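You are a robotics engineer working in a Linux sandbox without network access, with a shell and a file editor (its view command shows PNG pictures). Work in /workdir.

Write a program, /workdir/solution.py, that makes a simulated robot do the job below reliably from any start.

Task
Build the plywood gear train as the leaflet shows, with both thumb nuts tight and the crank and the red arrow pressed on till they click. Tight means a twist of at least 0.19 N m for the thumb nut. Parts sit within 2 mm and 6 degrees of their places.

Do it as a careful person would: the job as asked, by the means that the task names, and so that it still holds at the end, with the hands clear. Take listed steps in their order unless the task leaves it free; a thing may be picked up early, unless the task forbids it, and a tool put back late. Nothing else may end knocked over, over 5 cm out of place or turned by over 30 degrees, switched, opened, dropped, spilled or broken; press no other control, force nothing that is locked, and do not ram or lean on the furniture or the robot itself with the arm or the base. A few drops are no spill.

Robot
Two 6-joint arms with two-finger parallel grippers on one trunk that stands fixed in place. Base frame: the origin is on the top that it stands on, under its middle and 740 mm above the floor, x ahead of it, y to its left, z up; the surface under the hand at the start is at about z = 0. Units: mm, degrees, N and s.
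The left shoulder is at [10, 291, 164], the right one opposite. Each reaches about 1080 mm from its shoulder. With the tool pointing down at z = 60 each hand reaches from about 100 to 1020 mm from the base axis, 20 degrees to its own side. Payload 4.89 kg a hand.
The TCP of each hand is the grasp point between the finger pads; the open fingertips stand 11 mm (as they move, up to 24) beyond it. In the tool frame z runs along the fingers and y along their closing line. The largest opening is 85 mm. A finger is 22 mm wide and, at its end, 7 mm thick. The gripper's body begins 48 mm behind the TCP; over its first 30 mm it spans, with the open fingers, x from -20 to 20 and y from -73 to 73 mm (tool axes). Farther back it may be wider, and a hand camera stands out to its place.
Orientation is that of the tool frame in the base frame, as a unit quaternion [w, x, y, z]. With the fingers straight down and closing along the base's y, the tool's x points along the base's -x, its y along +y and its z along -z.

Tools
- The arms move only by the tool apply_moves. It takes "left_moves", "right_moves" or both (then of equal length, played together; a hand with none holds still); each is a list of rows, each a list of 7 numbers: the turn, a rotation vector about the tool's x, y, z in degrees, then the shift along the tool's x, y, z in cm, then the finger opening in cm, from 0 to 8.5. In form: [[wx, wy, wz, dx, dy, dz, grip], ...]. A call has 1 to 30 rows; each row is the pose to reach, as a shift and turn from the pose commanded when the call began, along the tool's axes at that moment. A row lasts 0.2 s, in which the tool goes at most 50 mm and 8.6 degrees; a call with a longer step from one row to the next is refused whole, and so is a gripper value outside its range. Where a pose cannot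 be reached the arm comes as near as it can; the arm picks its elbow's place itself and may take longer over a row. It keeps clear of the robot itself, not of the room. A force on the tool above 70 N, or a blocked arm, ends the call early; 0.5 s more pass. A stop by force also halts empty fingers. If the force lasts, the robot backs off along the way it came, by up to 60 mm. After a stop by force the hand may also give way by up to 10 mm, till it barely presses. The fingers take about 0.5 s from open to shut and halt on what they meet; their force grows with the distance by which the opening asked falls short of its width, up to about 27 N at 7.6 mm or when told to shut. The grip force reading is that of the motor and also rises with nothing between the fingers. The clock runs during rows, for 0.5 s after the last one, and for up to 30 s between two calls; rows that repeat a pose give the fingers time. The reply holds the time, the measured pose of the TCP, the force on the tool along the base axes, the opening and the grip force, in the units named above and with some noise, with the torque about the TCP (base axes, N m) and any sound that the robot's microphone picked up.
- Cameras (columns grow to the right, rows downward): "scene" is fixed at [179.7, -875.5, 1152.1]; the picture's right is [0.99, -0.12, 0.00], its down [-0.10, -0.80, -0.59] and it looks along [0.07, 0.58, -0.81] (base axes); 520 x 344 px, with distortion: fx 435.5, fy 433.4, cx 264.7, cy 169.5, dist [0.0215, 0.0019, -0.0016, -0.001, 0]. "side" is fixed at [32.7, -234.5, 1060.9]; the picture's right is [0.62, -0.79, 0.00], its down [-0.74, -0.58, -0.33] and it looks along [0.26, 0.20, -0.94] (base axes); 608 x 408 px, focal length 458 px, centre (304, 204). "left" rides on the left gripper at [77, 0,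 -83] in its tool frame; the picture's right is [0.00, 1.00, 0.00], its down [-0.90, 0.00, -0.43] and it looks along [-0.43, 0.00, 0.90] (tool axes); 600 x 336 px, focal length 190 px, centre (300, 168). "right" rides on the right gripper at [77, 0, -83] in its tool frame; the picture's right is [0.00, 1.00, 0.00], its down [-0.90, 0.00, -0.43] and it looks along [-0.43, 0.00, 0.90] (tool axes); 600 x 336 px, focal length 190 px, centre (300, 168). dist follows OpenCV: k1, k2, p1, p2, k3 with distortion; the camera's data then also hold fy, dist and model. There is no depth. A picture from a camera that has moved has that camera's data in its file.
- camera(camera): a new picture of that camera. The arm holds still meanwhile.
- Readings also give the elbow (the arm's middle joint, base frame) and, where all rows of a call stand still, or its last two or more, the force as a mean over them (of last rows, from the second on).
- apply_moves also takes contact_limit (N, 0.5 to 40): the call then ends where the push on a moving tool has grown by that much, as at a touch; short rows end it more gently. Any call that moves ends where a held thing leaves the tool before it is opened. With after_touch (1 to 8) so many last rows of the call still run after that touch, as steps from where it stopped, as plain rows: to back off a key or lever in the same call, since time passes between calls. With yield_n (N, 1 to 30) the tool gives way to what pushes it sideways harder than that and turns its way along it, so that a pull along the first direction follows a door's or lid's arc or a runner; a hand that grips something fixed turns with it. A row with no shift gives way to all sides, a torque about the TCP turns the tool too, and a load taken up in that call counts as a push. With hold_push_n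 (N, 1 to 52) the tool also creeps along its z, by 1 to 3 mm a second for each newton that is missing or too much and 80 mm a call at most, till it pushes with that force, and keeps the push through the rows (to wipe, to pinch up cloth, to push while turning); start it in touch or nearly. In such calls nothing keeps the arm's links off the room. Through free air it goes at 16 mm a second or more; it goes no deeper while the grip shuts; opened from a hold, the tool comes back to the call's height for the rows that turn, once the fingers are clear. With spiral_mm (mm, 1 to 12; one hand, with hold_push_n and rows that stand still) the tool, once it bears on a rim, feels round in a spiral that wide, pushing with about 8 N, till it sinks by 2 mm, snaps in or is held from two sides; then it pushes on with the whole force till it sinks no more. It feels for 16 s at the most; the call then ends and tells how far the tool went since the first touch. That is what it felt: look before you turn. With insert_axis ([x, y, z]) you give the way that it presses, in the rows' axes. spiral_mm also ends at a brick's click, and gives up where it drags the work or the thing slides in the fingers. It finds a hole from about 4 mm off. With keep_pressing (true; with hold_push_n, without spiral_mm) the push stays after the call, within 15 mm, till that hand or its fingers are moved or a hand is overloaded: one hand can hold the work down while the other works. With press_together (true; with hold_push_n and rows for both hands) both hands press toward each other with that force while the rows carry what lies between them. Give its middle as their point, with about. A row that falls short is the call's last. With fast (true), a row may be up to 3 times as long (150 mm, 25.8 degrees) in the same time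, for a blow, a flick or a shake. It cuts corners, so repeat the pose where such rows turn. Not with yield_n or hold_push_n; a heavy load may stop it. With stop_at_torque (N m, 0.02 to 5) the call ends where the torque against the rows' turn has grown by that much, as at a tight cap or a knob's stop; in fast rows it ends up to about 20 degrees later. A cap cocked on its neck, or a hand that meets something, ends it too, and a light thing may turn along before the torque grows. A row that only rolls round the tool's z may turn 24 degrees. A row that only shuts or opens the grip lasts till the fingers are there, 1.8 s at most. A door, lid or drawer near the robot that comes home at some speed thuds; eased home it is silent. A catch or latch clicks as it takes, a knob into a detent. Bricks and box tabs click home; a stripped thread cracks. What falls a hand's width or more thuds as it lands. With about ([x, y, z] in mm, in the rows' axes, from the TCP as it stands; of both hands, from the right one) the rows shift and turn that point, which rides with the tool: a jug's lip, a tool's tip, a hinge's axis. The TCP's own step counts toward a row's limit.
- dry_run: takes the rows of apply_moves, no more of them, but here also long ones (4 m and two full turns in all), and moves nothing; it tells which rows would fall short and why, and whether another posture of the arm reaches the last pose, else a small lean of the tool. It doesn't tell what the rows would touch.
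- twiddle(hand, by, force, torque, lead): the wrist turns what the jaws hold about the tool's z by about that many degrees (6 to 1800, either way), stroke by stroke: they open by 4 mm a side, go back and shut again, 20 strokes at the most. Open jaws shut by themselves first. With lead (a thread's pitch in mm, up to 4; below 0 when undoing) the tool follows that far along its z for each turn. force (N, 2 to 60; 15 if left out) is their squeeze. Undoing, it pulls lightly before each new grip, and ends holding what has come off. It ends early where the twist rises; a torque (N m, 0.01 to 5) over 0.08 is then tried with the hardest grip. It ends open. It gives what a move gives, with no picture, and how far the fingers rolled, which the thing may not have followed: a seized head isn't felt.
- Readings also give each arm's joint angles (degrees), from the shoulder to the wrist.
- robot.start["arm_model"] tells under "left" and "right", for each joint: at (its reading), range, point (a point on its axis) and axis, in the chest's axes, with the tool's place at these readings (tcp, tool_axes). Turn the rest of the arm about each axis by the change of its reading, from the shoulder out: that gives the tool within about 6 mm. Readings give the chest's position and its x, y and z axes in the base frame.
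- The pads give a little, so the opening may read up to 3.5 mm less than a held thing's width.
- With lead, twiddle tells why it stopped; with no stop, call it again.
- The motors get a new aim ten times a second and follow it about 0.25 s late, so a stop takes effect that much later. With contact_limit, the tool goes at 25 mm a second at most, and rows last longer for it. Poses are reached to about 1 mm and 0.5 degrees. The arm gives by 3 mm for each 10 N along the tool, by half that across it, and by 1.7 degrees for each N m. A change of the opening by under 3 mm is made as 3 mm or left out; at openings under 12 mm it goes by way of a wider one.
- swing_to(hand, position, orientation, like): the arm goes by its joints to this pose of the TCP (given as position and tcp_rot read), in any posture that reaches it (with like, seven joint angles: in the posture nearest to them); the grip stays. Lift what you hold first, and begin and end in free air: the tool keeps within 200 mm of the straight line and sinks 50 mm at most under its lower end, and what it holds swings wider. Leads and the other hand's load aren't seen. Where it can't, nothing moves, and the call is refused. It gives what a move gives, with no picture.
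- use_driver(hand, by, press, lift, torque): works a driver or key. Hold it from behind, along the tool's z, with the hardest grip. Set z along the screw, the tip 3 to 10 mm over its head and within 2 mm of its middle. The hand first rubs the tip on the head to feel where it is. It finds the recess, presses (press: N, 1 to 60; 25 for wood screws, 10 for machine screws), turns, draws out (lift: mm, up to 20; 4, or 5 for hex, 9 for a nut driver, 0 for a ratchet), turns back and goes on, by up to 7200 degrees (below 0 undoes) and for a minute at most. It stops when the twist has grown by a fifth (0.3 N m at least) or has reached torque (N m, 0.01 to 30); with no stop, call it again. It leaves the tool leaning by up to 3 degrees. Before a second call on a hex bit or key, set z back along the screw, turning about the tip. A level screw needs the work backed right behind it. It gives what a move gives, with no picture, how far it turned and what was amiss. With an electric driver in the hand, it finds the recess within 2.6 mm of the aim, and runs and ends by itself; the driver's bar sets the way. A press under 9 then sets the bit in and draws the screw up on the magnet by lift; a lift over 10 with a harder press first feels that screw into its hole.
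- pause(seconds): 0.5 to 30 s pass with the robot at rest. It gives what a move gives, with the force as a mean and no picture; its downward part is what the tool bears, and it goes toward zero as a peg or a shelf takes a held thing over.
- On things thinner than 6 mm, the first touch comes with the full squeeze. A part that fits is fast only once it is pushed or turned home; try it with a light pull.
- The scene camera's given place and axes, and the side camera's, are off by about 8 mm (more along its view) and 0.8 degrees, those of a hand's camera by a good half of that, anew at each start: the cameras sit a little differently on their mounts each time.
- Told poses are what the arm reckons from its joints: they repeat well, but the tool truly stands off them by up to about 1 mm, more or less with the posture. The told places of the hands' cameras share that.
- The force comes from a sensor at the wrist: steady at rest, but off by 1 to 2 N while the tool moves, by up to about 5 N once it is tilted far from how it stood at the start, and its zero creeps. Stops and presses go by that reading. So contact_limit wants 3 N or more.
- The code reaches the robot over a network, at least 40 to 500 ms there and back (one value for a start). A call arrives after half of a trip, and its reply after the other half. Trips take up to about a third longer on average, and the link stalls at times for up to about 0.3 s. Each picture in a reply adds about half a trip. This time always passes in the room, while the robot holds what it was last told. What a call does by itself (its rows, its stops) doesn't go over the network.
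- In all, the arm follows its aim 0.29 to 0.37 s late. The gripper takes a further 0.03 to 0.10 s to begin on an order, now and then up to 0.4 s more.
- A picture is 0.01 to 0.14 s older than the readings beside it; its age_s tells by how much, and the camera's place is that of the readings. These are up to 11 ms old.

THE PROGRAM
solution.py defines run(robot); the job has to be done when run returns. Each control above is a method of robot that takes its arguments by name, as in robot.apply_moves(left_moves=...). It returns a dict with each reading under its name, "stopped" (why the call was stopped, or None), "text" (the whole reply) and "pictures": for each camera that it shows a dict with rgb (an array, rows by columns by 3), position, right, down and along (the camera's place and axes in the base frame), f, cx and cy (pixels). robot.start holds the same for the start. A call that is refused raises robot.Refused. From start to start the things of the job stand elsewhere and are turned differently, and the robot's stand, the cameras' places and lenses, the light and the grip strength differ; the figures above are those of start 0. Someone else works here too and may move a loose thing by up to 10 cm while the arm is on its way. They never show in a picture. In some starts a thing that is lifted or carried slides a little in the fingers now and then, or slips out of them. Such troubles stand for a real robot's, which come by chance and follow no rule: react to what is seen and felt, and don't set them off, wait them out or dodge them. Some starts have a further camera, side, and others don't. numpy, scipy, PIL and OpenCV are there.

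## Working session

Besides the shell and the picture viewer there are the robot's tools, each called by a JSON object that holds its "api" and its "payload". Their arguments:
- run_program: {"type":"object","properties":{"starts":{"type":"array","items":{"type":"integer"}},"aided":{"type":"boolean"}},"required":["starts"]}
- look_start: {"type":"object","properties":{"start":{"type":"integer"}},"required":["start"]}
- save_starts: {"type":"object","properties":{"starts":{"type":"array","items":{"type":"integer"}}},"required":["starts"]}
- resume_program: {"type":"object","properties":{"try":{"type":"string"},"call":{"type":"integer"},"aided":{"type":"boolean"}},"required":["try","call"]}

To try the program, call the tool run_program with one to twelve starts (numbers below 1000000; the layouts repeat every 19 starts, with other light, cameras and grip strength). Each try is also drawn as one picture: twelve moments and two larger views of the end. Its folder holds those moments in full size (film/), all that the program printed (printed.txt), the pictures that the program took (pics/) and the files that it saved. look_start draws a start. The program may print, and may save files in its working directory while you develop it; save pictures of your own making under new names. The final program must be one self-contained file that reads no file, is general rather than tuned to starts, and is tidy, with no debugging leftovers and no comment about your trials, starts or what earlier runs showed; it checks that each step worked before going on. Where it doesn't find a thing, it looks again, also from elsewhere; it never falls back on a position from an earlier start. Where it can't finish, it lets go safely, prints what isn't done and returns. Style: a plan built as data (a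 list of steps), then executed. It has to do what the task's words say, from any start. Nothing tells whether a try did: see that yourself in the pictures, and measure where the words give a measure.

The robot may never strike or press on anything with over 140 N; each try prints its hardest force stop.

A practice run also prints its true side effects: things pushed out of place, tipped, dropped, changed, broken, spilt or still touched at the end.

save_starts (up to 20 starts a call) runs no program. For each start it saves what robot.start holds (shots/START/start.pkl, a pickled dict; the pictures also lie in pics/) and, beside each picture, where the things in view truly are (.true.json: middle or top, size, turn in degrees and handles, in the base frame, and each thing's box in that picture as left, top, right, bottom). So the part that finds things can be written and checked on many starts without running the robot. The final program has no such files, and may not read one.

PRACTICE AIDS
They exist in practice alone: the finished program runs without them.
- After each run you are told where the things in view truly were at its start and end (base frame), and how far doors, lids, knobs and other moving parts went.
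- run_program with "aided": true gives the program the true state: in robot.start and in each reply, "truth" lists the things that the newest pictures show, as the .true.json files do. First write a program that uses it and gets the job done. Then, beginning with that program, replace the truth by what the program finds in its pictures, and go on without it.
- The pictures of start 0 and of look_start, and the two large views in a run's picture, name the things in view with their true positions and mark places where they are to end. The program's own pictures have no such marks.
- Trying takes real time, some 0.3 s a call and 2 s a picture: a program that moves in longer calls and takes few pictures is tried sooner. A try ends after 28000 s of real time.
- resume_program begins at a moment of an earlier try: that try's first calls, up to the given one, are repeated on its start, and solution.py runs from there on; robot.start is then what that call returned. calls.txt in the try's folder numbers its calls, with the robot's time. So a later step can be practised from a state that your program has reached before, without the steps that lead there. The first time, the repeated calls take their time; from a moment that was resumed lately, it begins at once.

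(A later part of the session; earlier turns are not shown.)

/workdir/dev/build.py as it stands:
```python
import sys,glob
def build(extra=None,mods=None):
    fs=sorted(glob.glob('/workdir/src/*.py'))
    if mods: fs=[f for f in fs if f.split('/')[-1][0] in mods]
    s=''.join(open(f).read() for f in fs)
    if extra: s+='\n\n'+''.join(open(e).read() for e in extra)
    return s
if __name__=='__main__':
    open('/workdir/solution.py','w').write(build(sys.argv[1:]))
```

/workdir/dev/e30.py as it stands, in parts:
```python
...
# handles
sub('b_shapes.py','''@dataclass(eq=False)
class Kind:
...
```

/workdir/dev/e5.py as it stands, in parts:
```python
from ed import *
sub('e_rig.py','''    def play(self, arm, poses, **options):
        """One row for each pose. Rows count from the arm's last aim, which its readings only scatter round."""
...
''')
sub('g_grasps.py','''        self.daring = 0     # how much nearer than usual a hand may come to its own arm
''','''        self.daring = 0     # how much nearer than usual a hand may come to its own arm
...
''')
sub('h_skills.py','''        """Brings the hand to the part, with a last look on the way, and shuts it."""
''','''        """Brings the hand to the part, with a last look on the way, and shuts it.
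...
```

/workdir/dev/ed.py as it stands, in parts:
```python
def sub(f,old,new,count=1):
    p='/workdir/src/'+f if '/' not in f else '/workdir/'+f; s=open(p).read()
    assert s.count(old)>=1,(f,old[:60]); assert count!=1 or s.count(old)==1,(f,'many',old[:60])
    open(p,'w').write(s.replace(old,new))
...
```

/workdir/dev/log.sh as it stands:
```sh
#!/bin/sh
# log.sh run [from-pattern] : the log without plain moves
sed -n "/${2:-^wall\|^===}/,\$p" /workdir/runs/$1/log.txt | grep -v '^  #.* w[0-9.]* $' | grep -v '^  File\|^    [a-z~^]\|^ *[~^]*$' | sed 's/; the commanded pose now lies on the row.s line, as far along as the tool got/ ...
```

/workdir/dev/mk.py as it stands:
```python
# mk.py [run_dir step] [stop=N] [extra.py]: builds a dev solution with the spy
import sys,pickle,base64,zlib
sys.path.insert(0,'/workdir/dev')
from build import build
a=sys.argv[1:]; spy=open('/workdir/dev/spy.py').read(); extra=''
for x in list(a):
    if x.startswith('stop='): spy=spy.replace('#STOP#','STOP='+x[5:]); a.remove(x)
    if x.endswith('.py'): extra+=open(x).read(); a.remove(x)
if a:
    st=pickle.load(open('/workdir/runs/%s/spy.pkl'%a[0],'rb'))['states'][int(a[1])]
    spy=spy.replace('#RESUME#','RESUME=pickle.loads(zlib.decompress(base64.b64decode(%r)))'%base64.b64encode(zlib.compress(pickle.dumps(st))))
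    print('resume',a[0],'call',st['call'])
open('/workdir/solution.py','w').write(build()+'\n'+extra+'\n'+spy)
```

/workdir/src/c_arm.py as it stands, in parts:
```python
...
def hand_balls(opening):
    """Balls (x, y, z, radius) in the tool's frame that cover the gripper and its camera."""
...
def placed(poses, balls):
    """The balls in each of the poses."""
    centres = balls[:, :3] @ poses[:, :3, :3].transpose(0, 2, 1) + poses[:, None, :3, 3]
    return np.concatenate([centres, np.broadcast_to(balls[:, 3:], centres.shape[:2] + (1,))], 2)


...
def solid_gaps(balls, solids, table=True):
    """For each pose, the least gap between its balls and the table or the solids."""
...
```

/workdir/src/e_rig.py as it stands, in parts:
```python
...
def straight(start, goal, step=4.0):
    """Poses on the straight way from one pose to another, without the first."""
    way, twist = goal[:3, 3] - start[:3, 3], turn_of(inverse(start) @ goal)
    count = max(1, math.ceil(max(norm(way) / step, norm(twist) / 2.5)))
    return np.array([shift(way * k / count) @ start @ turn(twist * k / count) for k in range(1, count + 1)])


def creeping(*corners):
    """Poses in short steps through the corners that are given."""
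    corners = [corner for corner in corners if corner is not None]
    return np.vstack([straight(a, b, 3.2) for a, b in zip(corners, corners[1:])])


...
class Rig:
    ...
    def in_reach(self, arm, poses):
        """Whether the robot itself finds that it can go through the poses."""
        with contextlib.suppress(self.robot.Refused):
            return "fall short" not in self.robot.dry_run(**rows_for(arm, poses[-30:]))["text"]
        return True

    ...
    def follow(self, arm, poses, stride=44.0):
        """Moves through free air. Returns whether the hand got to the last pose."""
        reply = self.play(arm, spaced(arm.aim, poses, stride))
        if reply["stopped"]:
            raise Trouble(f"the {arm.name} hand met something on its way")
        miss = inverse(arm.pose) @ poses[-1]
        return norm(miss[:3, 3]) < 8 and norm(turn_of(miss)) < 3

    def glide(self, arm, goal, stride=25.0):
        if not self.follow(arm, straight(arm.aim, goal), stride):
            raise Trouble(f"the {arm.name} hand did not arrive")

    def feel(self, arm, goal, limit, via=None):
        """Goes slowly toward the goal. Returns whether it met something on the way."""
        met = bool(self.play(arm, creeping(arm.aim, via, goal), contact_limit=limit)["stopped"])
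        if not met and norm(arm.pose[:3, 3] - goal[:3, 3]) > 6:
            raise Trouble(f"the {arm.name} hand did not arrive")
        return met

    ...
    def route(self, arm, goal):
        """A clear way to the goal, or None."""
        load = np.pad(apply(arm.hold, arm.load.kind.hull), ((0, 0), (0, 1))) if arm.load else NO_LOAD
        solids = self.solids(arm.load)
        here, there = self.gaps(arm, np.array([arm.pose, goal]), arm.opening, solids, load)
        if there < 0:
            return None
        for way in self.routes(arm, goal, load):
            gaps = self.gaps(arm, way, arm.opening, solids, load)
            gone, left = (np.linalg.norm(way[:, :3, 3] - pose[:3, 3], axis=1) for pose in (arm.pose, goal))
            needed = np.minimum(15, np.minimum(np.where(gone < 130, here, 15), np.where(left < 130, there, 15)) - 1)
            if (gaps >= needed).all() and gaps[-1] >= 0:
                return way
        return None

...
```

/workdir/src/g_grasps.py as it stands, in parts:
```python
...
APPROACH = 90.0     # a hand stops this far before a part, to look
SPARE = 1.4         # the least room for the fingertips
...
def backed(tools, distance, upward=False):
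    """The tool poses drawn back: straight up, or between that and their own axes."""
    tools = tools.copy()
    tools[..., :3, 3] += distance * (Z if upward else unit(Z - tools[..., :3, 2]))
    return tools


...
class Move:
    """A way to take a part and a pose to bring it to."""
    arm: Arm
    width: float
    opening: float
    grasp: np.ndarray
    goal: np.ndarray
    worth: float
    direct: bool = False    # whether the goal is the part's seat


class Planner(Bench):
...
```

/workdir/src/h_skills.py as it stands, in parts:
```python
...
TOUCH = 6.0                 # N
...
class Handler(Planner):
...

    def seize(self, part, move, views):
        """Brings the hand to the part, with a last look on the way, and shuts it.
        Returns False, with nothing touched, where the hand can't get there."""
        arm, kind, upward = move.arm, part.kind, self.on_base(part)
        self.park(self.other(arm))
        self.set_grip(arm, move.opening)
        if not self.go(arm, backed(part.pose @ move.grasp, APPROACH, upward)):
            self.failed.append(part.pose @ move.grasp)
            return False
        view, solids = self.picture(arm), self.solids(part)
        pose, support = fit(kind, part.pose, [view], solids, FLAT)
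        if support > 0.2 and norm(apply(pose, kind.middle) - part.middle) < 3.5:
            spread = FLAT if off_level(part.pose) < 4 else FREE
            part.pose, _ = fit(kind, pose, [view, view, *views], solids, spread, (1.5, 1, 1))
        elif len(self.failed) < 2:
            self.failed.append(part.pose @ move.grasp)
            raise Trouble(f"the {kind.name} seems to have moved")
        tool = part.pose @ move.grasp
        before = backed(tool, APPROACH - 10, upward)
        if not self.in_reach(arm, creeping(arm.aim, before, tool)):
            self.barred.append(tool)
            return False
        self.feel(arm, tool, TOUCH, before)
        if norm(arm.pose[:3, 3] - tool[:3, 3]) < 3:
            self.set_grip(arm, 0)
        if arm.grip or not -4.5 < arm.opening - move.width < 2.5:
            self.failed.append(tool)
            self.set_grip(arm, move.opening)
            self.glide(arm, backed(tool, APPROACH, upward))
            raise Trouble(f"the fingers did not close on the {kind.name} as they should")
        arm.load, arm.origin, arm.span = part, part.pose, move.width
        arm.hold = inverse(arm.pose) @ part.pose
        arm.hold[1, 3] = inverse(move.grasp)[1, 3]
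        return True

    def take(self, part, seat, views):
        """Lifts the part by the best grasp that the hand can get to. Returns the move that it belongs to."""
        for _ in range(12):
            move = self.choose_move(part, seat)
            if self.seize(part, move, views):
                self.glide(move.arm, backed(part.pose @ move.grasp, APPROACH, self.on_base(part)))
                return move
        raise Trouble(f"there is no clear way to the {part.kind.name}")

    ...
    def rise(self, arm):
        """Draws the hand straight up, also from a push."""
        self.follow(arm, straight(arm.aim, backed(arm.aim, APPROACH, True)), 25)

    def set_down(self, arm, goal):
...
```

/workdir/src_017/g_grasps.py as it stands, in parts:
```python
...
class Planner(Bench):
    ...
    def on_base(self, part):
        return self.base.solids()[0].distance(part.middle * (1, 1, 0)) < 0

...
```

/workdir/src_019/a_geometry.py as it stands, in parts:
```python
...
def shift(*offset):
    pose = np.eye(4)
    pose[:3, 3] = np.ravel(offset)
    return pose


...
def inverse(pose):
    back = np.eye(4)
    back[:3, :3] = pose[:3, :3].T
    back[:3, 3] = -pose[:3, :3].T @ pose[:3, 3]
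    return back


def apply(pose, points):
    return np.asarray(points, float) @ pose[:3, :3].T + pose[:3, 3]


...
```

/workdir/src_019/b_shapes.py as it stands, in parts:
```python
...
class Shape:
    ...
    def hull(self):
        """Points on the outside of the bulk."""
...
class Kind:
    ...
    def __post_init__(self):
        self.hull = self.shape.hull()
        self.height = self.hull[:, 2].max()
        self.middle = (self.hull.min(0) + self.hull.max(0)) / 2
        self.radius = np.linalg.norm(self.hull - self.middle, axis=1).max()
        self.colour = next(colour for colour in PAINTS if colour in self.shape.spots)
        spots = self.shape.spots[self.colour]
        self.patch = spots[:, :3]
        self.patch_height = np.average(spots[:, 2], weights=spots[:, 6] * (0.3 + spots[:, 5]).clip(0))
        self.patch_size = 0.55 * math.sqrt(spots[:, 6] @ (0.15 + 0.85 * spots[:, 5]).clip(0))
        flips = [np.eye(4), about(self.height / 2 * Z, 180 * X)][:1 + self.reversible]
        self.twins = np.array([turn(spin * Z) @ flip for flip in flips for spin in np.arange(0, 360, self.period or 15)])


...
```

```bash
cd /workdir/dev && export OMP_NUM_THREADS=1 OPENBLAS_NUM_THREADS=1 && cat > e6.py <<'E'
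from ed import *
sub('e_rig.py','''    def glide(self, arm, goal, stride=25.0):
        if not self.follow(arm, straight(arm.aim, goal), stride):
''','''    def glide(self, arm, goal, stride=25.0, via=None):
        if not self.follow(arm, creeping(arm.aim, via, goal), stride):
''')
sub('g_grasps.py','''    direct: bool = False    # whether the goal is the part's seat
''','''    direct: bool = False    # whether the goal is the part's seat
    via: np.ndarray = None  # the tool's pose from which it goes straight to the part
''')
sub('h_skills.py','''    def seize(self, part, move, views):
''','''    def way_in(self, part, move):
        """The pose from which the hand can go straight to the part, or None. Beside the arm's foot,
        the way along the tool's own axis may be in reach where the usual, steeper one is not."""
        arm, tool, solids = move.arm, part.pose @ move.grasp, self.solids(part)
        usual, flatter = backed(tool, APPROACH - 10, self.on_base(part)), tool @ shift(0, 0, -45)
        if self.in_reach(arm, creeping(arm.aim, usual, tool)):
            return usual
        way = creeping(arm.aim, flatter, tool)
        hand = placed(way, hand_balls(move.opening))
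        load = placed(way[:-2] @ inverse(move.grasp), part.kind.balls)
        clear = solid_gaps(hand, solids + part.solids()).min() > SPARE / 2 and solid_gaps(load, solids).min() > 0
        return flatter if clear and not self.on_base(part) and self.in_reach(arm, way) else None

    def seize(self, part, move, views):
''')
sub('h_skills.py','''        tool = part.pose @ move.grasp
        before = backed(tool, APPROACH - 10, upward)
        if not self.in_reach(arm, creeping(arm.aim, before, tool)):
            self.barred.append(tool)
            return False
        self.feel(arm, tool, TOUCH, before)
''','''        tool, move.via = part.pose @ move.grasp, self.way_in(part, move)
        if move.via is None:
            self.barred.append(tool)
            return False
        self.feel(arm, tool, TOUCH, move.via)
''')
sub('h_skills.py','''            self.glide(arm, backed(tool, APPROACH, upward))
''','''            self.glide(arm, backed(tool, APPROACH, upward), via=move.via)
''')
sub('h_skills.py','''APPROACH, self.on_base(part)))
                return move''','''APPROACH, self.on_base(part)), via=move.via)
                return move''')
sub('h_skills.py','''        """Draws the hand straight up, also from a push."""
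        self.follow(arm, straight(arm.aim, backed(arm.aim, APPROACH, True)), 25)
''','''        """Draws the hand straight up, also from a push; where the arm's foot is in the way, along its own axis."""
        if not self.follow(arm, straight(arm.aim, backed(arm.aim, APPROACH, True)), 25):
            self.follow(arm, straight(arm.aim, arm.aim @ shift(0, 0, -45)), 25)
''')
sub('b_shapes.py','''        self.hull = self.shape.hull()
''','''        self.hull = self.shape.hull()
        self.balls = np.pad(self.hull, ((0, 0), (0, 1)))
''')
sub('e_rig.py','''np.pad(apply(arm.hold, arm.load.kind.hull), ((0, 0), (0, 1))) if arm.load''','''placed(arm.hold[None], arm.load.kind.balls)[0] if arm.load''')
E
python e6.py && cd .. && sed -n 318,378p src/b_shapes.py && python dev/mk.py 019_start83 11 stop=12
```

```text
@dataclass(eq=False)
class Kind:
    """A kind of thing: its shape, its symmetry and where the fingers take it."""
    name: str
    shape: Shape
    period: float = 360.0       # it looks the same after this turn about z; 0 if it is round
    reversible: bool = False    # it is the same upside down
    handles: tuple = ()         # it is fitted by the first; the others serve to get it out of an awkward place
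    yaws: tuple = ()            # of a thing that only ever stands upright, from and to

    def __post_init__(self):
        self.hull = self.shape.hull()
        self.balls = np.pad(self.hull, ((0, 0), (0, 1)))
        self.height = self.hull[:, 2].max()
        self.middle = (self.hull.min(0) + self.hull.max(0)) / 2
        self.radius = np.linalg.norm(self.hull - self.middle, axis=1).max()
        self.colour = next(colour for colour in PAINTS if colour in self.shape.spots)
        spots = self.shape.spots[self.colour]
        self.patch = spots[:, :3]
        self.patch_height = np.average(spots[:, 2], weights=spots[:, 6] * (0.3 + spots[:, 5]).clip(0))
        self.patch_size = 0.55 * math.sqrt(spots[:, 6] @ (0.15 + 0.85 * spots[:, 5]).clip(0))
        flips = [np.eye(4), about(self.height / 2 * Z, 180 * X)][:1 + self.reversible]
        self.twins = np.array([turn(spin * Z) @ flip for flip in flips for spin in np.arange(0, 360, self.period or 15)])


@dataclass(eq=False)
class Thing:
    """A thing on the table."""
    kind: Kind
    pose: np.ndarray

    @property
    def middle(self):
        return apply(self.pose, self.kind.middle)

    def solids(self):
        return [solid.moved(self.pose) for solid in self.kind.shape.solids]


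BASE = Kind("base", base_shape(), yaws=(0, 360))
LEAFLET = Kind("leaflet", leaflet_shape(), yaws=(-115, -65))
GEAR_BOARD = Kind("gear board", board_shape(125, 90), 180, yaws=(0, 180))
BRIDGE_BOARD = Kind("bridge board", board_shape(135, 90, cradle=True), 180, yaws=(0, 180))
SHORT_SPACER = Kind("short spacer", ring_shape("green", 10, 9), 0, True, ring_handles(10, 9))
TALL_SPACER = Kind("tall spacer", ring_shape("white", 10, 18), 0, True, ring_handles(10, 18))
SLEEVE = Kind("pillar sleeve", ring_shape("black", 9, 36), 0, True, ring_handles(9, 36))
NUT = Kind("thumb nut", nut_shape(), 0, False, (Handle(25.4, (3, 11.5)), faces(0, 12, 6.5)))
PINION = Kind("drive pinion", shaft_gear_shape("yellow", SMALL_WHEEL, 58), 180, False,
              (Handle(14, (8, 56)), SMALL_RIM, Handle(8, (59, 68), range(0, 360, 90))))
OUTPUT_GEAR = Kind("output gear", shaft_gear_shape("blue", BIG_WHEEL, 40), 180, False,
                   (Handle(14, (8, 38)), *BIG_RIM, Handle(8, (41, 50), range(0, 360, 90))))
DOUBLE_GEAR = Kind("double gear", double_gear_shape(), 180, False,
                   (Handle(33.7, (9, 15), SMALL_RIM.closings), *BIG_RIM, faces(0, 15, 11)))
BRIDGE = Kind("bridge plate", bridge_shape(), 180, True,
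              tuple(Handle(22.2, (0, 6), range(90, 360, 180), shift(x, 0, 0)) for x in (0, -20, 20, -38, 38, -88, 88)))
CRANK = Kind("crank", crank_shape(), 360, False,
             (*ring_handles(11, 12), Handle(12, (7, 21), frame=shift(0, -28, 0)), faces(0, 22, 5, y=-28)))
ARROW = Kind("arrow", arrow_shape(), 360, False, (*ring_handles(11, 12), faces(0, 6, 6, y=-23)))
SQUARE = Kind("square", square_shape())
TOOTH = {PINION: 36, OUTPUT_GEAR: 20}       # the turn from tooth to tooth of the gears that end in a square
GEARS = (PINION, DOUBLE_GEAR, OUTPUT_GEAR)
resume 019_start83 call 431
```

{"api": "resume_program", "payload": {"try": "019_start83", "call": 431, "aided": true}}

```text
start 83: the program ran to its end; ended at 1255 s after 74 calls; force stops 0; side effects: none; picture: runs/026_start83/film.png
truly, at the start (base frame, mm): gear train base middle [292.0, 3.0, 37.0], turned -84.0 degrees; drive pinion middle [187.0, 475.0, 34.0], turned -76.0 degrees; double gear middle [305.0, 341.0, 24.0], turned 14.0 degrees; double gear middle [172.0, -63.0, 8.0], turned 125.0 degrees; output gear middle [160.0, 363.0, 35.0], turned 28.0 degrees; short spacer middle [129.0, 297.0, 5.0], turned -76.0 degrees; tall spacer middle [243.0, 339.0, 25.0], turned 49.0 degrees; pillar sleeve middle [149.0, -298.0, 18.0], turned -29.0 degrees; pillar sleeve middle [288.0, -276.0, 34.0], turned 45.0 degrees; bridge plate middle [332.0, -305.0, 28.0], turned -90.0 degrees; thumb nut middle [391.0, -186.0, 6.0], turned 52.0 degrees; thumb nut middle [239.0, -430.0, 22.0], turned -173.0 degrees; crank middle [234.0, -320.0, 27.0], turned 179.0 degrees; arrow middle [149.0, -348.0, 6.0], turned -161.0 degrees; gear parts board middle [270.0, 290.0, 8.0], turned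 -90.0 degrees; gear train leaflet middle [561.0, -44.0, 133.0], turned -90.0 degrees
truly, at the end (base frame, mm): gear train base middle [289.0, 2.0, 37.0], turned -85.0 degrees; drive pinion middle [283.0, 65.0, 56.0], turned -85.0 degrees; double gear middle [291.0, -19.0, 39.0], turned -123.0 degrees; double gear middle [287.0, 23.0, 30.0], turned 95.0 degrees; output gear middle [295.0, -62.0, 65.0], turned -84.0 degrees; pillar sleeve middle [299.0, -110.0, 38.0], turned -152.0 degrees; pillar sleeve middle [278.0, 113.0, 38.0], turned -155.0 degrees; bridge plate middle [289.0, 2.0, 59.0], turned 95.0 degrees; thumb nut middle [278.0, 113.0, 68.0], turned 157.0 degrees; thumb nut middle [299.0, -110.0, 68.0], turned -126.0 degrees; crank middle [234.0, -320.0, 27.0], turned 179.0 degrees; arrow middle [284.0, -63.0, 86.0], turned -84.0 degrees; gear parts board middle [270.0, 290.0, 8.0], turned -90.0 degrees; bridge parts board middle [270.0, -305.0, 13.0], turned -90.0 degrees
['step 11 '] [] ['The gear train is built.', 'END clock 1255.2 cpu 4 MB 187']
```

```bash
cd /workdir && sh dev/log.sh 026_start83 'step 11' 200 | head -24; python dev/mk.py
```

```text
=== step 11 the arrow pressed on the output gear call 431 clock 0
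 base sup 0.66 d [-0.31 -0.25] -0.12 err[-0.6 -0.6  0. ] yaw -85 tilt 0
 shaft 440 output gear c[293.82 -62.28  65.52] yaw -84.7 tilt 0.2 ~err[-1.2 -0.3  0.5] yaw -85 tilt 0
   sups   [0.31, 0.18, 0.13, 0.14, 0.19, 0.22, 0.15, 0.13, 0.18]
 spot 443 0.89 arrow c[ 148.39 -347.71    6.  ] yaw -161.3 tilt 0.0 ~err[-0.6  0.3 -0. ] yaw -161 tilt 0
 move right interim lean 40/40 worth 0.24 width 22 open 38 daring 3 goal [ 432.22 -337.22    0.  ] tilt 0
  #449 dry_run right hand would fall short: row 20, 21, 22, 23, 24, 25, 26, 27, 28, 29 (row 20: the arm would meet the robot's body; short by 5.0 mm and 0.0 degrees; another posture of the arm reaches
   sups seize [0.67, 0.66] 
 move right interim lean 40/40 worth 0.24 width 22 open 38 daring 3 goal [ 432.22 -337.22    0.  ] tilt 0
  #454 dry_run right hand would fall short: row 20, 21, 22, 23, 24, 25, 26, 27, 28, 29 (row 20: the arm would meet the robot's body; short by 5.0 mm and 0.0 degrees; another posture of the arm reaches
   sups seize [0.61, 0.63] 
 move right interim lean 50/50 worth -0.34 width 22 open 30 daring 3 goal [ 430.47 -339.5     0.  ] tilt 0
  #459 dry_run right hand would fall short: row 21, 22, 23, 24, 25, 26, 27, 28, 29 (row 21: the arm would meet the robot's body; short by 5.0 mm and 0.0 degrees; another posture of the arm reaches the
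  #460 dry_run every row is in reach
   felt False miss [0.2 0.1 0.1] 
   sups seize [0.59, 0.61] 
 load 467 sup 0.57 d [-0.3  0.1 -0. ] [-0.   0.   0.7] arrow c[ 439.95 -345.77   95.5 ] yaw 59.4 tilt 0.6 ~err[-0.   0.2 -0.5] yaw 60 tilt 0
  #468 1190s  r30 contact=4 p[ 430.1 -347.    27.8] F[-0.4 -1.8  3.1] T[-0.07 -0.05 -0.04] w21.6 stopped in row 30 (right hand): TOUCH
   felt True miss [-0.2 -0.2  2.9] h -0.1
 spot 473 0.81 arrow c[ 440.06 -345.22    6.  ] yaw 60.1 tilt 0.0 ~err[ 0.1 -0.2 -0. ] yaw 60 tilt 0
 move right direct lean 0/0 worth 1.47 width 22 open 38 daring 0 goal [294.27 -62.24  79.8 ] tilt 0
  #478 dry_run every row is in reach
   felt False miss [0.3 0.  0.1] 
   sups seize [0.54, 0.55] 
```

{"api": "run_program", "payload": {"starts": [96,98,99,101,103,105,106,111,113], "aided": true}}

```text
start 96: the program ran to its end; ended at 1266 s after 527 calls; force stops 0; side effects: none; picture: runs/027_start96/film.png
truly, at the start (base frame, mm): gear train base middle [308.0, 37.0, 37.0], turned -87.0 degrees; drive pinion middle [472.0, 361.0, 34.0], turned 169.0 degrees; double gear middle [362.0, 341.0, 24.0], turned -78.0 degrees; double gear middle [208.0, 252.0, 17.0], turned 71.0 degrees; output gear middle [422.0, 196.0, 34.0], turned 43.0 degrees; tall spacer middle [273.0, 355.0, 25.0], turned -91.0 degrees; pillar sleeve middle [205.0, 125.0, 18.0], turned -34.0 degrees; pillar sleeve middle [313.0, -234.0, 34.0], turned -85.0 degrees; bridge plate middle [382.0, -255.0, 28.0], turned -90.0 degrees; thumb nut middle [221.0, -47.0, 6.0], turned -7.0 degrees; thumb nut middle [441.0, -108.0, 6.0], turned 115.0 degrees; crank middle [290.0, -291.0, 27.0], turned -60.0 degrees; arrow middle [274.0, -430.0, 6.0], turned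 12.0 degrees; gear train leaflet middle [604.0, 49.0, 133.0], turned -90.0 degrees; bridge parts board middle [320.0, -255.0, 13.0], turned -90.0 degrees
truly, at the end (base frame, mm): gear train base middle [305.0, 37.0, 37.0], turned -87.0 degrees; drive pinion middle [302.0, 101.0, 56.0], turned -88.0 degrees; double gear middle [306.0, 15.0, 39.0], turned -88.0 degrees; double gear middle [304.0, 58.0, 30.0], turned 92.0 degrees; output gear middle [307.0, -27.0, 65.0], turned 92.0 degrees; pillar sleeve middle [300.0, 149.0, 38.0], turned 173.0 degrees; pillar sleeve middle [310.0, -75.0, 38.0], turned 115.0 degrees; bridge plate middle [305.0, 37.0, 59.0], turned 92.0 degrees; thumb nut middle [300.0, 149.0, 68.0], turned 19.0 degrees; thumb nut middle [310.0, -75.0, 68.0], turned -99.0 degrees; crank middle [290.0, 100.0, 91.0], turned -88.0 degrees; arrow middle [296.0, -28.0, 86.0], turned -88.0 degrees; gear parts board middle [318.0, 332.0, 8.0], turned -91.0 degrees; bridge parts board middle [320.0, -255.0, 13.0], turned -90.0 degrees
['step 12 '] [] ['The gear train is built.', 'END clock 1266.2 cpu 55 MB 347']

start 98: the program ran to its end; ended at 1305 s after 504 calls; force stops 0; side effects: none; picture: runs/027_start98/film.png
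truly, at the start (base frame, mm): gear train base middle [312.0, 42.0, 37.0], turned -91.0 degrees; drive pinion middle [297.0, 432.0, 50.0], turned -77.0 degrees; double gear middle [365.0, 359.0, 24.0], turned -76.0 degrees; double gear middle [167.0, 161.0, 8.0], turned -113.0 degrees; output gear middle [216.0, 302.0, 36.0], turned 1.0 degrees; short spacer middle [303.0, 506.0, 5.0], turned 34.0 degrees; tall spacer middle [275.0, 369.0, 25.0], turned -89.0 degrees; pillar sleeve middle [441.0, -333.0, 18.0], turned 20.0 degrees; pillar sleeve middle [336.0, -243.0, 34.0], turned -123.0 degrees; bridge plate middle [382.0, -255.0, 28.0], turned -90.0 degrees; thumb nut middle [197.0, -157.0, 6.0], turned -62.0 degrees; thumb nut middle [187.0, -312.0, 6.0], turned 51.0 degrees; crank middle [284.0, -241.0, 27.0], turned 147.0 degrees; arrow middle [207.0, -64.0, 6.0], turned -120.0 degrees; gear train leaflet middle [594.0, 25.0, 133.0], turned -89.0 degrees; gear parts board middle [321.0, 348.0, 8.0], turned -89.0 degrees
truly, at the end (base frame, mm): gear train base middle [310.0, 41.0, 37.0], turned -91.0 degrees; drive pinion middle [311.0, 105.0, 56.0], turned -91.0 degrees; double gear middle [309.0, 20.0, 39.0], turned -92.0 degrees; double gear middle [310.0, 62.0, 30.0], turned 88.0 degrees; output gear middle [308.0, -23.0, 65.0], turned -91.0 degrees; short spacer middle [309.0, 20.0, 27.0], turned -23.0 degrees; tall spacer middle [308.0, -23.0, 31.0], turned -138.0 degrees; pillar sleeve middle [307.0, -71.0, 38.0], turned -49.0 degrees; pillar sleeve middle [312.0, 153.0, 38.0], turned 172.0 degrees; bridge plate middle [309.0, 41.0, 59.0], turned 89.0 degrees; thumb nut middle [312.0, 153.0, 68.0], turned -150.0 degrees; thumb nut middle [307.0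, -71.0, 68.0], turned 122.0 degrees; crank middle [299.0, 105.0, 91.0], turned -91.0 degrees; arrow middle [297.0, -23.0, 86.0], turned -91.0 degrees; gear parts board middle [321.0, 348.0, 8.0], turned -89.0 degrees; bridge parts board middle [320.0, -255.0, 13.0], turned -90.0 degrees
['step 12 '] [] ['The gear train is built.', 'END clock 1304.4 cpu 54 MB 349']

start 99: the program ran to its end; ended at 1299 s after 512 calls; force stops 0; side effects: none; picture: runs/027_start99/film.png
truly, at the start (base frame, mm): gear train base middle [327.0, 146.0, 37.0], turned -92.0 degrees; drive pinion middle [445.0, 550.0, 34.0], turned -106.0 degrees; double gear middle [355.0, 445.0, 24.0], turned -74.0 degrees; double gear middle [221.0, 175.0, 8.0], turned -43.0 degrees; output gear middle [224.0, 547.0, 41.0], turned 128.0 degrees; short spacer middle [311.0, 519.0, 21.0], turned 174.0 degrees; tall spacer middle [290.0, 469.0, 25.0], turned -49.0 degrees; pillar sleeve middle [426.0, -81.0, 18.0], turned -149.0 degrees; pillar sleeve middle [290.0, -97.0, 34.0], turned 27.0 degrees; bridge plate middle [368.0, -152.0, 28.0], turned -91.0 degrees; thumb nut middle [322.0, -327.0, 6.0], turned -65.0 degrees; thumb nut middle [200.0, -172.0, 6.0], turned 50.0 degrees; crank middle [291.0, -163.0, 27.0], turned -103.0 degrees; arrow middle [206.0, -59.0, 6.0], turned 163.0 degrees; gear train leaflet middle [589.0, 197.0, 133.0], turned -94.0 degrees; bridge parts board middle [306.0, -151.0, 13.0], turned -91.0 degrees
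truly, at the end (base frame, mm): gear train base middle [324.0, 146.0, 37.0], turned -92.0 degrees; drive pinion middle [326.0, 210.0, 56.0], turned -92.0 degrees; double gear middle [323.0, 125.0, 39.0], turned -96.0 degrees; double gear middle [325.0, 167.0, 30.0], turned -91.0 degrees; output gear middle [321.0, 82.0, 65.0], turned -89.0 degrees; short spacer middle [323.0, 125.0, 27.0], turned -6.0 degrees; tall spacer middle [322.0, 82.0, 31.0], turned -38.0 degrees; pillar sleeve middle [328.0, 258.0, 38.0], turned -40.0 degrees; pillar sleeve middle [320.0, 34.0, 38.0], turned 162.0 degrees; bridge plate middle [324.0, 146.0, 59.0], turned 88.0 degrees; thumb nut middle [320.0, 34.0, 68.0], turned 92.0 degrees; thumb nut middle [328.0, 258.0, 68.0], turned -30.0 degrees; crank middle [314.0, 210.0, 91.0], turned -92.0 degrees; arrow middle [310.0, 82.0, 86.0], turned -92.0 degrees; gear parts board middle [312.0, 433.0, 8.0], turned -87.0 degrees; bridge parts board middle [307.0, -151.0, 13.0], turned -91.0 degrees
['step 12 '] [] ['The gear train is built.', 'END clock 1298.5 cpu 46 MB 351']

start 101: the program ran to its end; ended at 1276 s after 550 calls; force stops 0; side effects: none; picture: runs/027_start101/film.png
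truly, at the start (base frame, mm): gear train base middle [275.0, -51.0, 37.0], turned -81.0 degrees; drive pinion middle [361.0, 422.0, 11.0], turned 1.0 degrees; double gear middle [360.0, 249.0, 24.0], turned -79.0 degrees; double gear middle [465.0, 253.0, 8.0], turned 20.0 degrees; output gear middle [427.0, 150.0, 34.0], turned -84.0 degrees; short spacer middle [243.0, 356.0, 21.0], turned -72.0 degrees; tall spacer middle [296.0, 290.0, 25.0], turned -154.0 degrees; pillar sleeve middle [167.0, 62.0, 18.0], turned 119.0 degrees; pillar sleeve middle [297.0, -331.0, 34.0], turned -88.0 degrees; bridge plate middle [359.0, -380.0, 28.0], turned -88.0 degrees; thumb nut middle [250.0, -536.0, 6.0], turned -86.0 degrees; thumb nut middle [166.0, -253.0, 6.0], turned 64.0 degrees; crank middle [294.0, -389.0, 27.0], turned -88.0 degrees; arrow middle [163.0, -157.0, 6.0], turned -155.0 degrees; gear train leaflet middle [618.0, -100.0, 133.0], turned -90.0 degrees; gear parts board middle [316.0, 241.0, 8.0], turned -92.0 degrees
truly, at the end (base frame, mm): gear train base middle [272.0, -52.0, 37.0], turned -80.0 degrees; drive pinion middle [262.0, 11.0, 56.0], turned -81.0 degrees; double gear middle [269.0, -31.0, 30.0], turned 99.0 degrees; double gear middle [276.0, -73.0, 39.0], turned -83.0 degrees; output gear middle [283.0, -115.0, 65.0], turned -79.0 degrees; short spacer middle [276.0, -73.0, 27.0], turned -165.0 degrees; tall spacer middle [283.0, -115.0, 31.0], turned 107.0 degrees; pillar sleeve middle [254.0, 59.0, 38.0], turned 77.0 degrees; pillar sleeve middle [291.0, -163.0, 38.0], turned 179.0 degrees; bridge plate middle [272.0, -52.0, 59.0], turned 99.0 degrees; thumb nut middle [291.0, -162.0, 68.0], turned 88.0 degrees; thumb nut middle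 [254.0, 58.0, 68.0], turned -149.0 degrees; crank middle [250.0, 9.0, 91.0], turned -81.0 degrees; arrow middle [272.0, -117.0, 86.0], turned -80.0 degrees; bridge parts board middle [297.0, -383.0, 13.0], turned -88.0 degrees; gear parts board middle [316.0, 241.0, 8.0], turned -92.0 degrees
['step 12 '] ['#350 the thumb nut seems to have moved'] ['The gear train is built.', 'END clock 1275.6 cpu 52 MB 342']

start 103: the program ran to its end; ended at 1208 s after 537 calls; force stops 0; side effects: none; picture: runs/027_start103/film.png
truly, at the start (base frame, mm): gear train base middle [330.0, -49.0, 37.0], turned -45.0 degrees; drive pinion middle [386.0, 360.0, 50.0], turned -77.0 degrees; double gear middle [367.0, 217.0, 24.0], turned -4.0 degrees; double gear middle [177.0, 278.0, 8.0], turned 61.0 degrees; output gear middle [180.0, 135.0, 25.0], turned -31.0 degrees; short spacer middle [210.0, 385.0, 5.0], turned -171.0 degrees; tall spacer middle [291.0, 264.0, 25.0], turned 134.0 degrees; pillar sleeve middle [171.0, -259.0, 18.0], turned 120.0 degrees; pillar sleeve middle [307.0, -331.0, 34.0], turned 137.0 degrees; bridge plate middle [404.0, -355.0, 28.0], turned -96.0 degrees; thumb nut middle [267.0, -217.0, 22.0], turned 41.0 degrees; thumb nut middle [475.0, -369.0, 6.0], turned -3.0 degrees; crank middle [308.0, -381.0, 27.0], turned -66.0 degrees; arrow middle [299.0, -501.0, 6.0], turned 55.0 degrees; gear train leaflet middle [574.0, -10.0, 133.0], turned -91.0 degrees; gear parts board middle [320.0, 240.0, 8.0], turned -90.0 degrees
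truly, at the end (base frame, mm): gear train base middle [328.0, -52.0, 37.0], turned -45.0 degrees; double gear middle [312.0, -37.0, 30.0], turned 135.0 degrees; double gear middle [343.0, -67.0, 39.0], turned 135.0 degrees; output gear middle [373.0, -97.0, 65.0], turned 135.0 degrees; tall spacer middle [372.0, -97.0, 31.0], turned -159.0 degrees; pillar sleeve middle [249.0, 28.0, 38.0], turned -161.0 degrees; pillar sleeve middle [407.0, -131.0, 38.0], turned -67.0 degrees; bridge plate middle [328.0, -52.0, 59.0], turned 135.0 degrees; thumb nut middle [249.0, 28.0, 68.0], turned -169.0 degrees; thumb nut middle [407.0, -131.0, 68.0], turned -157.0 degrees; crank middle [274.0, -15.0, 91.0], turned -45.0 degrees; arrow middle [365.0, -105.0, 86.0], turned -45.0 degrees; bridge parts board middle [342.0, -349.0, 13.0], turned -96.0 degrees; gear parts board middle [320.0, 240.0, 8.0], turned -90.0 degrees
['step 12 '] [] ['The gear train is built.', 'END clock 1208.4 cpu 51 MB 348']

start 105: the program ran to its end; ended at 1197 s after 536 calls; force stops 0; side effects: none; picture: runs/027_start105/film.png
truly, at the start (base frame, mm): gear train base middle [295.0, 71.0, 37.0], turned 33.0 degrees; drive pinion middle [334.0, 234.0, 50.0], turned 69.0 degrees; double gear middle [355.0, 390.0, 24.0], turned -108.0 degrees; double gear middle [168.0, 274.0, 8.0], turned -83.0 degrees; output gear middle [415.0, 252.0, 41.0], turned -64.0 degrees; tall spacer middle [311.0, 325.0, 25.0], turned -128.0 degrees; pillar sleeve middle [337.0, -389.0, 34.0], turned 17.0 degrees; pillar sleeve middle [287.0, -227.0, 34.0], turned -83.0 degrees; bridge plate middle [392.0, -270.0, 28.0], turned -89.0 degrees; thumb nut middle [198.0, -139.0, 6.0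], turned 92.0 degrees; thumb nut middle [370.0, -86.0, 6.0], turned 36.0 degrees; crank middle [300.0, -308.0, 27.0], turned -59.0 degrees; arrow middle [277.0, -181.0, 22.0], turned 106.0 degrees; gear train leaflet middle [585.0, 99.0, 133.0], turned -85.0 degrees; bridge parts board middle [330.0, -271.0, 13.0], turned -89.0 degrees; gear parts board middle [341.0, 338.0, 8.0], turned -91.0 degrees
truly, at the end (base frame, mm): gear train base middle [295.0, 69.0, 37.0], turned 34.0 degrees; drive pinion middle [242.0, 34.0, 56.0], turned -146.0 degrees; double gear middle [313.0, 81.0, 39.0], turned 33.0 degrees; double gear middle [277.0, 58.0, 30.0], turned 73.0 degrees; output gear middle [348.0, 105.0, 65.0], turned 34.0 degrees; tall spacer middle [348.0, 105.0, 31.0], turned -124.0 degrees; pillar sleeve middle [389.0, 132.0, 38.0], turned 89.0 degrees; pillar sleeve middle [202.0, 7.0, 38.0], turned 39.0 degrees; bridge plate middle [295.0, 70.0, 59.0], turned -146.0 degrees; thumb nut middle [202.0, 7.0, 68.0], turned 160.0 degrees; thumb nut middle [389.0, 132.0, 68.0], turned 76.0 degrees; crank middle [249.0, 24.0, 91.0], turned 34.0 degrees; arrow middle [354.0, 96.0, 86.0], turned 34.0 degrees; gear parts board middle [342.0, 338.0, 8.0], turned -91.0 degrees; bridge parts board middle [330.0, -271.0, 13.0], turned -89.0 degrees
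['step 12 '] ['#275 the fingers did not close on the pillar sleeve as they sh'] ['The gear train is built.', 'END clock 1196.8 cpu 53 MB 351']

start 106: the program ran to its end; ended at 1229 s after 536 calls; force stops 0; side effects: none; picture: runs/027_start106/film.png
truly, at the start (base frame, mm): gear train base middle [268.0, 55.0, 37.0], turned -168.0 degrees; drive pinion middle [413.0, 375.0, 34.0], turned 12.0 degrees; double gear middle [319.0, 384.0, 24.0], turned -79.0 degrees; double gear middle [315.0, 521.0, 17.0], turned -118.0 degrees; output gear middle [388.0, 303.0, 33.0], turned 87.0 degrees; short spacer middle [326.0, 192.0, 5.0], turned -10.0 degrees; tall spacer middle [229.0, 400.0, 25.0], turned -92.0 degrees; pillar sleeve middle [364.0, -77.0, 18.0], turned -53.0 degrees; pillar sleeve middle [295.0, -269.0, 34.0], turned -170.0 degrees; bridge plate middle [332.0, -255.0, 28.0], turned -90.0 degrees; thumb nut middle [396.0, -307.0, 6.0], turned 40.0 degrees; thumb nut middle [410.0, -208.0, 6.0], turned 75.0 degrees; crank middle [246.0, -231.0, 27.0], turned -160.0 degrees; arrow middle [153.0, -221.0, 6.0], turned -151.0 degrees; gear train leaflet middle [523.0, 86.0, 133.0], turned -90.0 degrees; gear parts board middle [274.0, 376.0, 8.0], turned -92.0 degrees
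truly, at the end (base frame, mm): gear train base middle [268.0, 52.0, 37.0], turned -168.0 degrees; drive pinion middle [331.0, 66.0, 56.0], turned -171.0 degrees; double gear middle [289.0, 57.0, 30.0], turned 17.0 degrees; double gear middle [247.0, 48.0, 39.0], turned -135.0 degrees; output gear middle [205.0, 39.0, 65.0], turned -165.0 degrees; short spacer middle [247.0, 48.0, 27.0], turned -109.0 degrees; tall spacer middle [205.0, 39.0, 31.0], turned -74.0 degrees; pillar sleeve middle [378.0, 76.0, 38.0], turned 170.0 degrees; pillar sleeve middle [158.0, 29.0, 38.0], turned 35.0 degrees; bridge plate middle [268.0, 52.0, 59.0], turned -168.0 degrees; thumb nut middle [158.0, 29.0, 68.0], turned 159.0 degrees; thumb nut middle [378.0, 76.0, 68.0], turned -37.0 degrees; crank middle [328.0, 78.0, 91.0], turned -170.0 degrees; arrow middle [203.0, 50.0, 86.0], turned -168.0 degrees; gear parts board middle [274.0, 376.0, 8.0], turned -92.0 degrees; bridge parts board middle [270.0, -255.0, 13.0], turned -90.0 degrees
['step 12 '] [] ['The gear train is built.', 'END clock 1229.1 cpu 54 MB 346']

start 111: the program ran to its end; ended at 1590 s after 614 calls; force stops 0; side effects: none; picture: runs/027_start111/film.png
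truly, at the start (base frame, mm): gear train base middle [324.0, 62.0, 37.0], turned -2.0 degrees; drive pinion middle [250.0, 165.0, 34.0], turned -178.0 degrees; double gear middle [346.0, 356.0, 24.0], turned -81.0 degrees; double gear middle [180.0, 364.0, 8.0], turned 55.0 degrees; output gear middle [380.0, 245.0, 41.0], turned -161.0 degrees; short spacer middle [465.0, 427.0, 5.0], turned -157.0 degrees; tall spacer middle [274.0, 365.0, 25.0], turned 180.0 degrees; pillar sleeve middle [370.0, -50.0, 18.0], turned 12.0 degrees; pillar sleeve middle [315.0, -241.0, 34.0], turned -59.0 degrees; bridge plate middle [361.0, -269.0, 28.0], turned -90.0 degrees; thumb nut middle [172.0, -120.0, 6.0], turned 4.0 degrees; thumb nut middle [431.0, -238.0, 6.0], turned 5.0 degrees; crank middle [296.0, -280.0, 27.0], turned -83.0 degrees; arrow middle [307.0, -143.0, 22.0], turned -156.0 degrees; gear train leaflet middle [612.0, 96.0, 133.0], turned -90.0 degrees; gear parts board middle [301.0, 348.0, 8.0], turned -94.0 degrees
truly, at the end (base frame, mm): gear train base middle [323.0, 60.0, 37.0], turned -2.0 degrees; drive pinion middle [259.0, 62.0, 56.0], turned 179.0 degrees; double gear middle [302.0, 61.0, 30.0], turned 178.0 degrees; double gear middle [345.0, 60.0, 39.0], turned 178.0 degrees; output gear middle [387.0, 58.0, 65.0], turned 178.0 degrees; tall spacer middle [387.0, 59.0, 31.0], turned -115.0 degrees; pillar sleeve middle [211.0, 63.0, 38.0], turned 0.0 degrees; pillar sleeve middle [435.0, 57.0, 38.0], turned 84.0 degrees; bridge plate middle [323.0, 60.0, 59.0], turned -2.0 degrees; thumb nut middle [211.0, 63.0, 68.0], turned -56.0 degrees; thumb nut middle [435.0, 57.0, 68.0], turned 107.0 degrees; crank middle [259.0, 50.0, 91.0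], turned -1.0 degrees; arrow middle [387.0, 47.0, 86.0], turned -2.0 degrees; gear parts board middle [302.0, 349.0, 8.0], turned -94.0 degrees; bridge parts board middle [299.0, -269.0, 13.0], turned -90.0 degrees
['step 12 '] ['#429 the fingers did not close on the arrow as they should', '#467 the arrow slipped out of the fingers'] ['The gear train is built.', 'END clock 1589.6 cpu 58 MB 347']

start 113: the program ran to its end; ended at 1388 s after 613 calls; force stops 0; side effects: none; picture: runs/027_start113/film.png
truly, at the start (base frame, mm): gear train base middle [287.0, -57.0, 37.0], turned 67.0 degrees; drive pinion middle [461.0, 188.0, 34.0], turned -166.0 degrees; double gear middle [364.0, 250.0, 24.0], turned -77.0 degrees; double gear middle [235.0, 144.0, 24.0], turned 111.0 degrees; output gear middle [368.0, 160.0, 41.0], turned -90.0 degrees; short spacer middle [433.0, 107.0, 5.0], turned -31.0 degrees; tall spacer middle [273.0, 292.0, 25.0], turned 105.0 degrees; pillar sleeve middle [467.0, -356.0, 18.0], turned -105.0 degrees; pillar sleeve middle [336.0, -303.0, 34.0], turned -87.0 degrees; bridge plate middle [398.0, -352.0, 28.0], turned -87.0 degrees; thumb nut middle [183.0, -270.0, 6.0], turned -165.0 degrees; thumb nut middle [208.0, -391.0, 6.0], turned -168.0 degrees; crank middle [331.0, -354.0, 27.0], turned 104.0 degrees; arrow middle [289.0, -553.0, 6.0], turned -15.0 degrees; gear train leaflet middle [614.0, -39.0, 133.0], turned -90.0 degrees; bridge parts board middle [337.0, -355.0, 13.0], turned -87.0 degrees
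truly, at the end (base frame, mm): gear train base middle [284.0, -57.0, 37.0], turned 66.0 degrees; drive pinion middle [258.0, -115.0, 56.0], turned 66.0 degrees; double gear middle [293.0, -37.0, 39.0], turned 65.0 degrees; double gear middle [275.0, -76.0, 30.0], turned -114.0 degrees; output gear middle [310.0, 2.0, 65.0], turned -114.0 degrees; short spacer middle [293.0, -37.0, 27.0], turned -149.0 degrees; tall spacer middle [310.0, 2.0, 31.0], turned 51.0 degrees; pillar sleeve middle [329.0, 46.0, 38.0], turned 178.0 degrees; pillar sleeve middle [239.0, -159.0, 38.0], turned -116.0 degrees; bridge plate middle [284.0, -56.0, 59.0], turned 66.0 degrees; thumb nut middle [239.0, -159.0, 68.0], turned 44.0 degrees; thumb nut middle [329.0, 46.0, 68.0], turned -110.0 degrees; crank middle [269.0, -120.0, 91.0], turned 66.0 degrees; arrow middle [320.0, -3.0, 86.0], turned 66.0 degrees; bridge parts board middle [337.0, -355.0, 13.0], turned -87.0 degrees; gear parts board middle [320.0, 240.0, 8.0], turned -90.0 degrees
['step 12 '] [] ['The gear train is built.', 'END clock 1387.7 cpu 86 MB 351']
```

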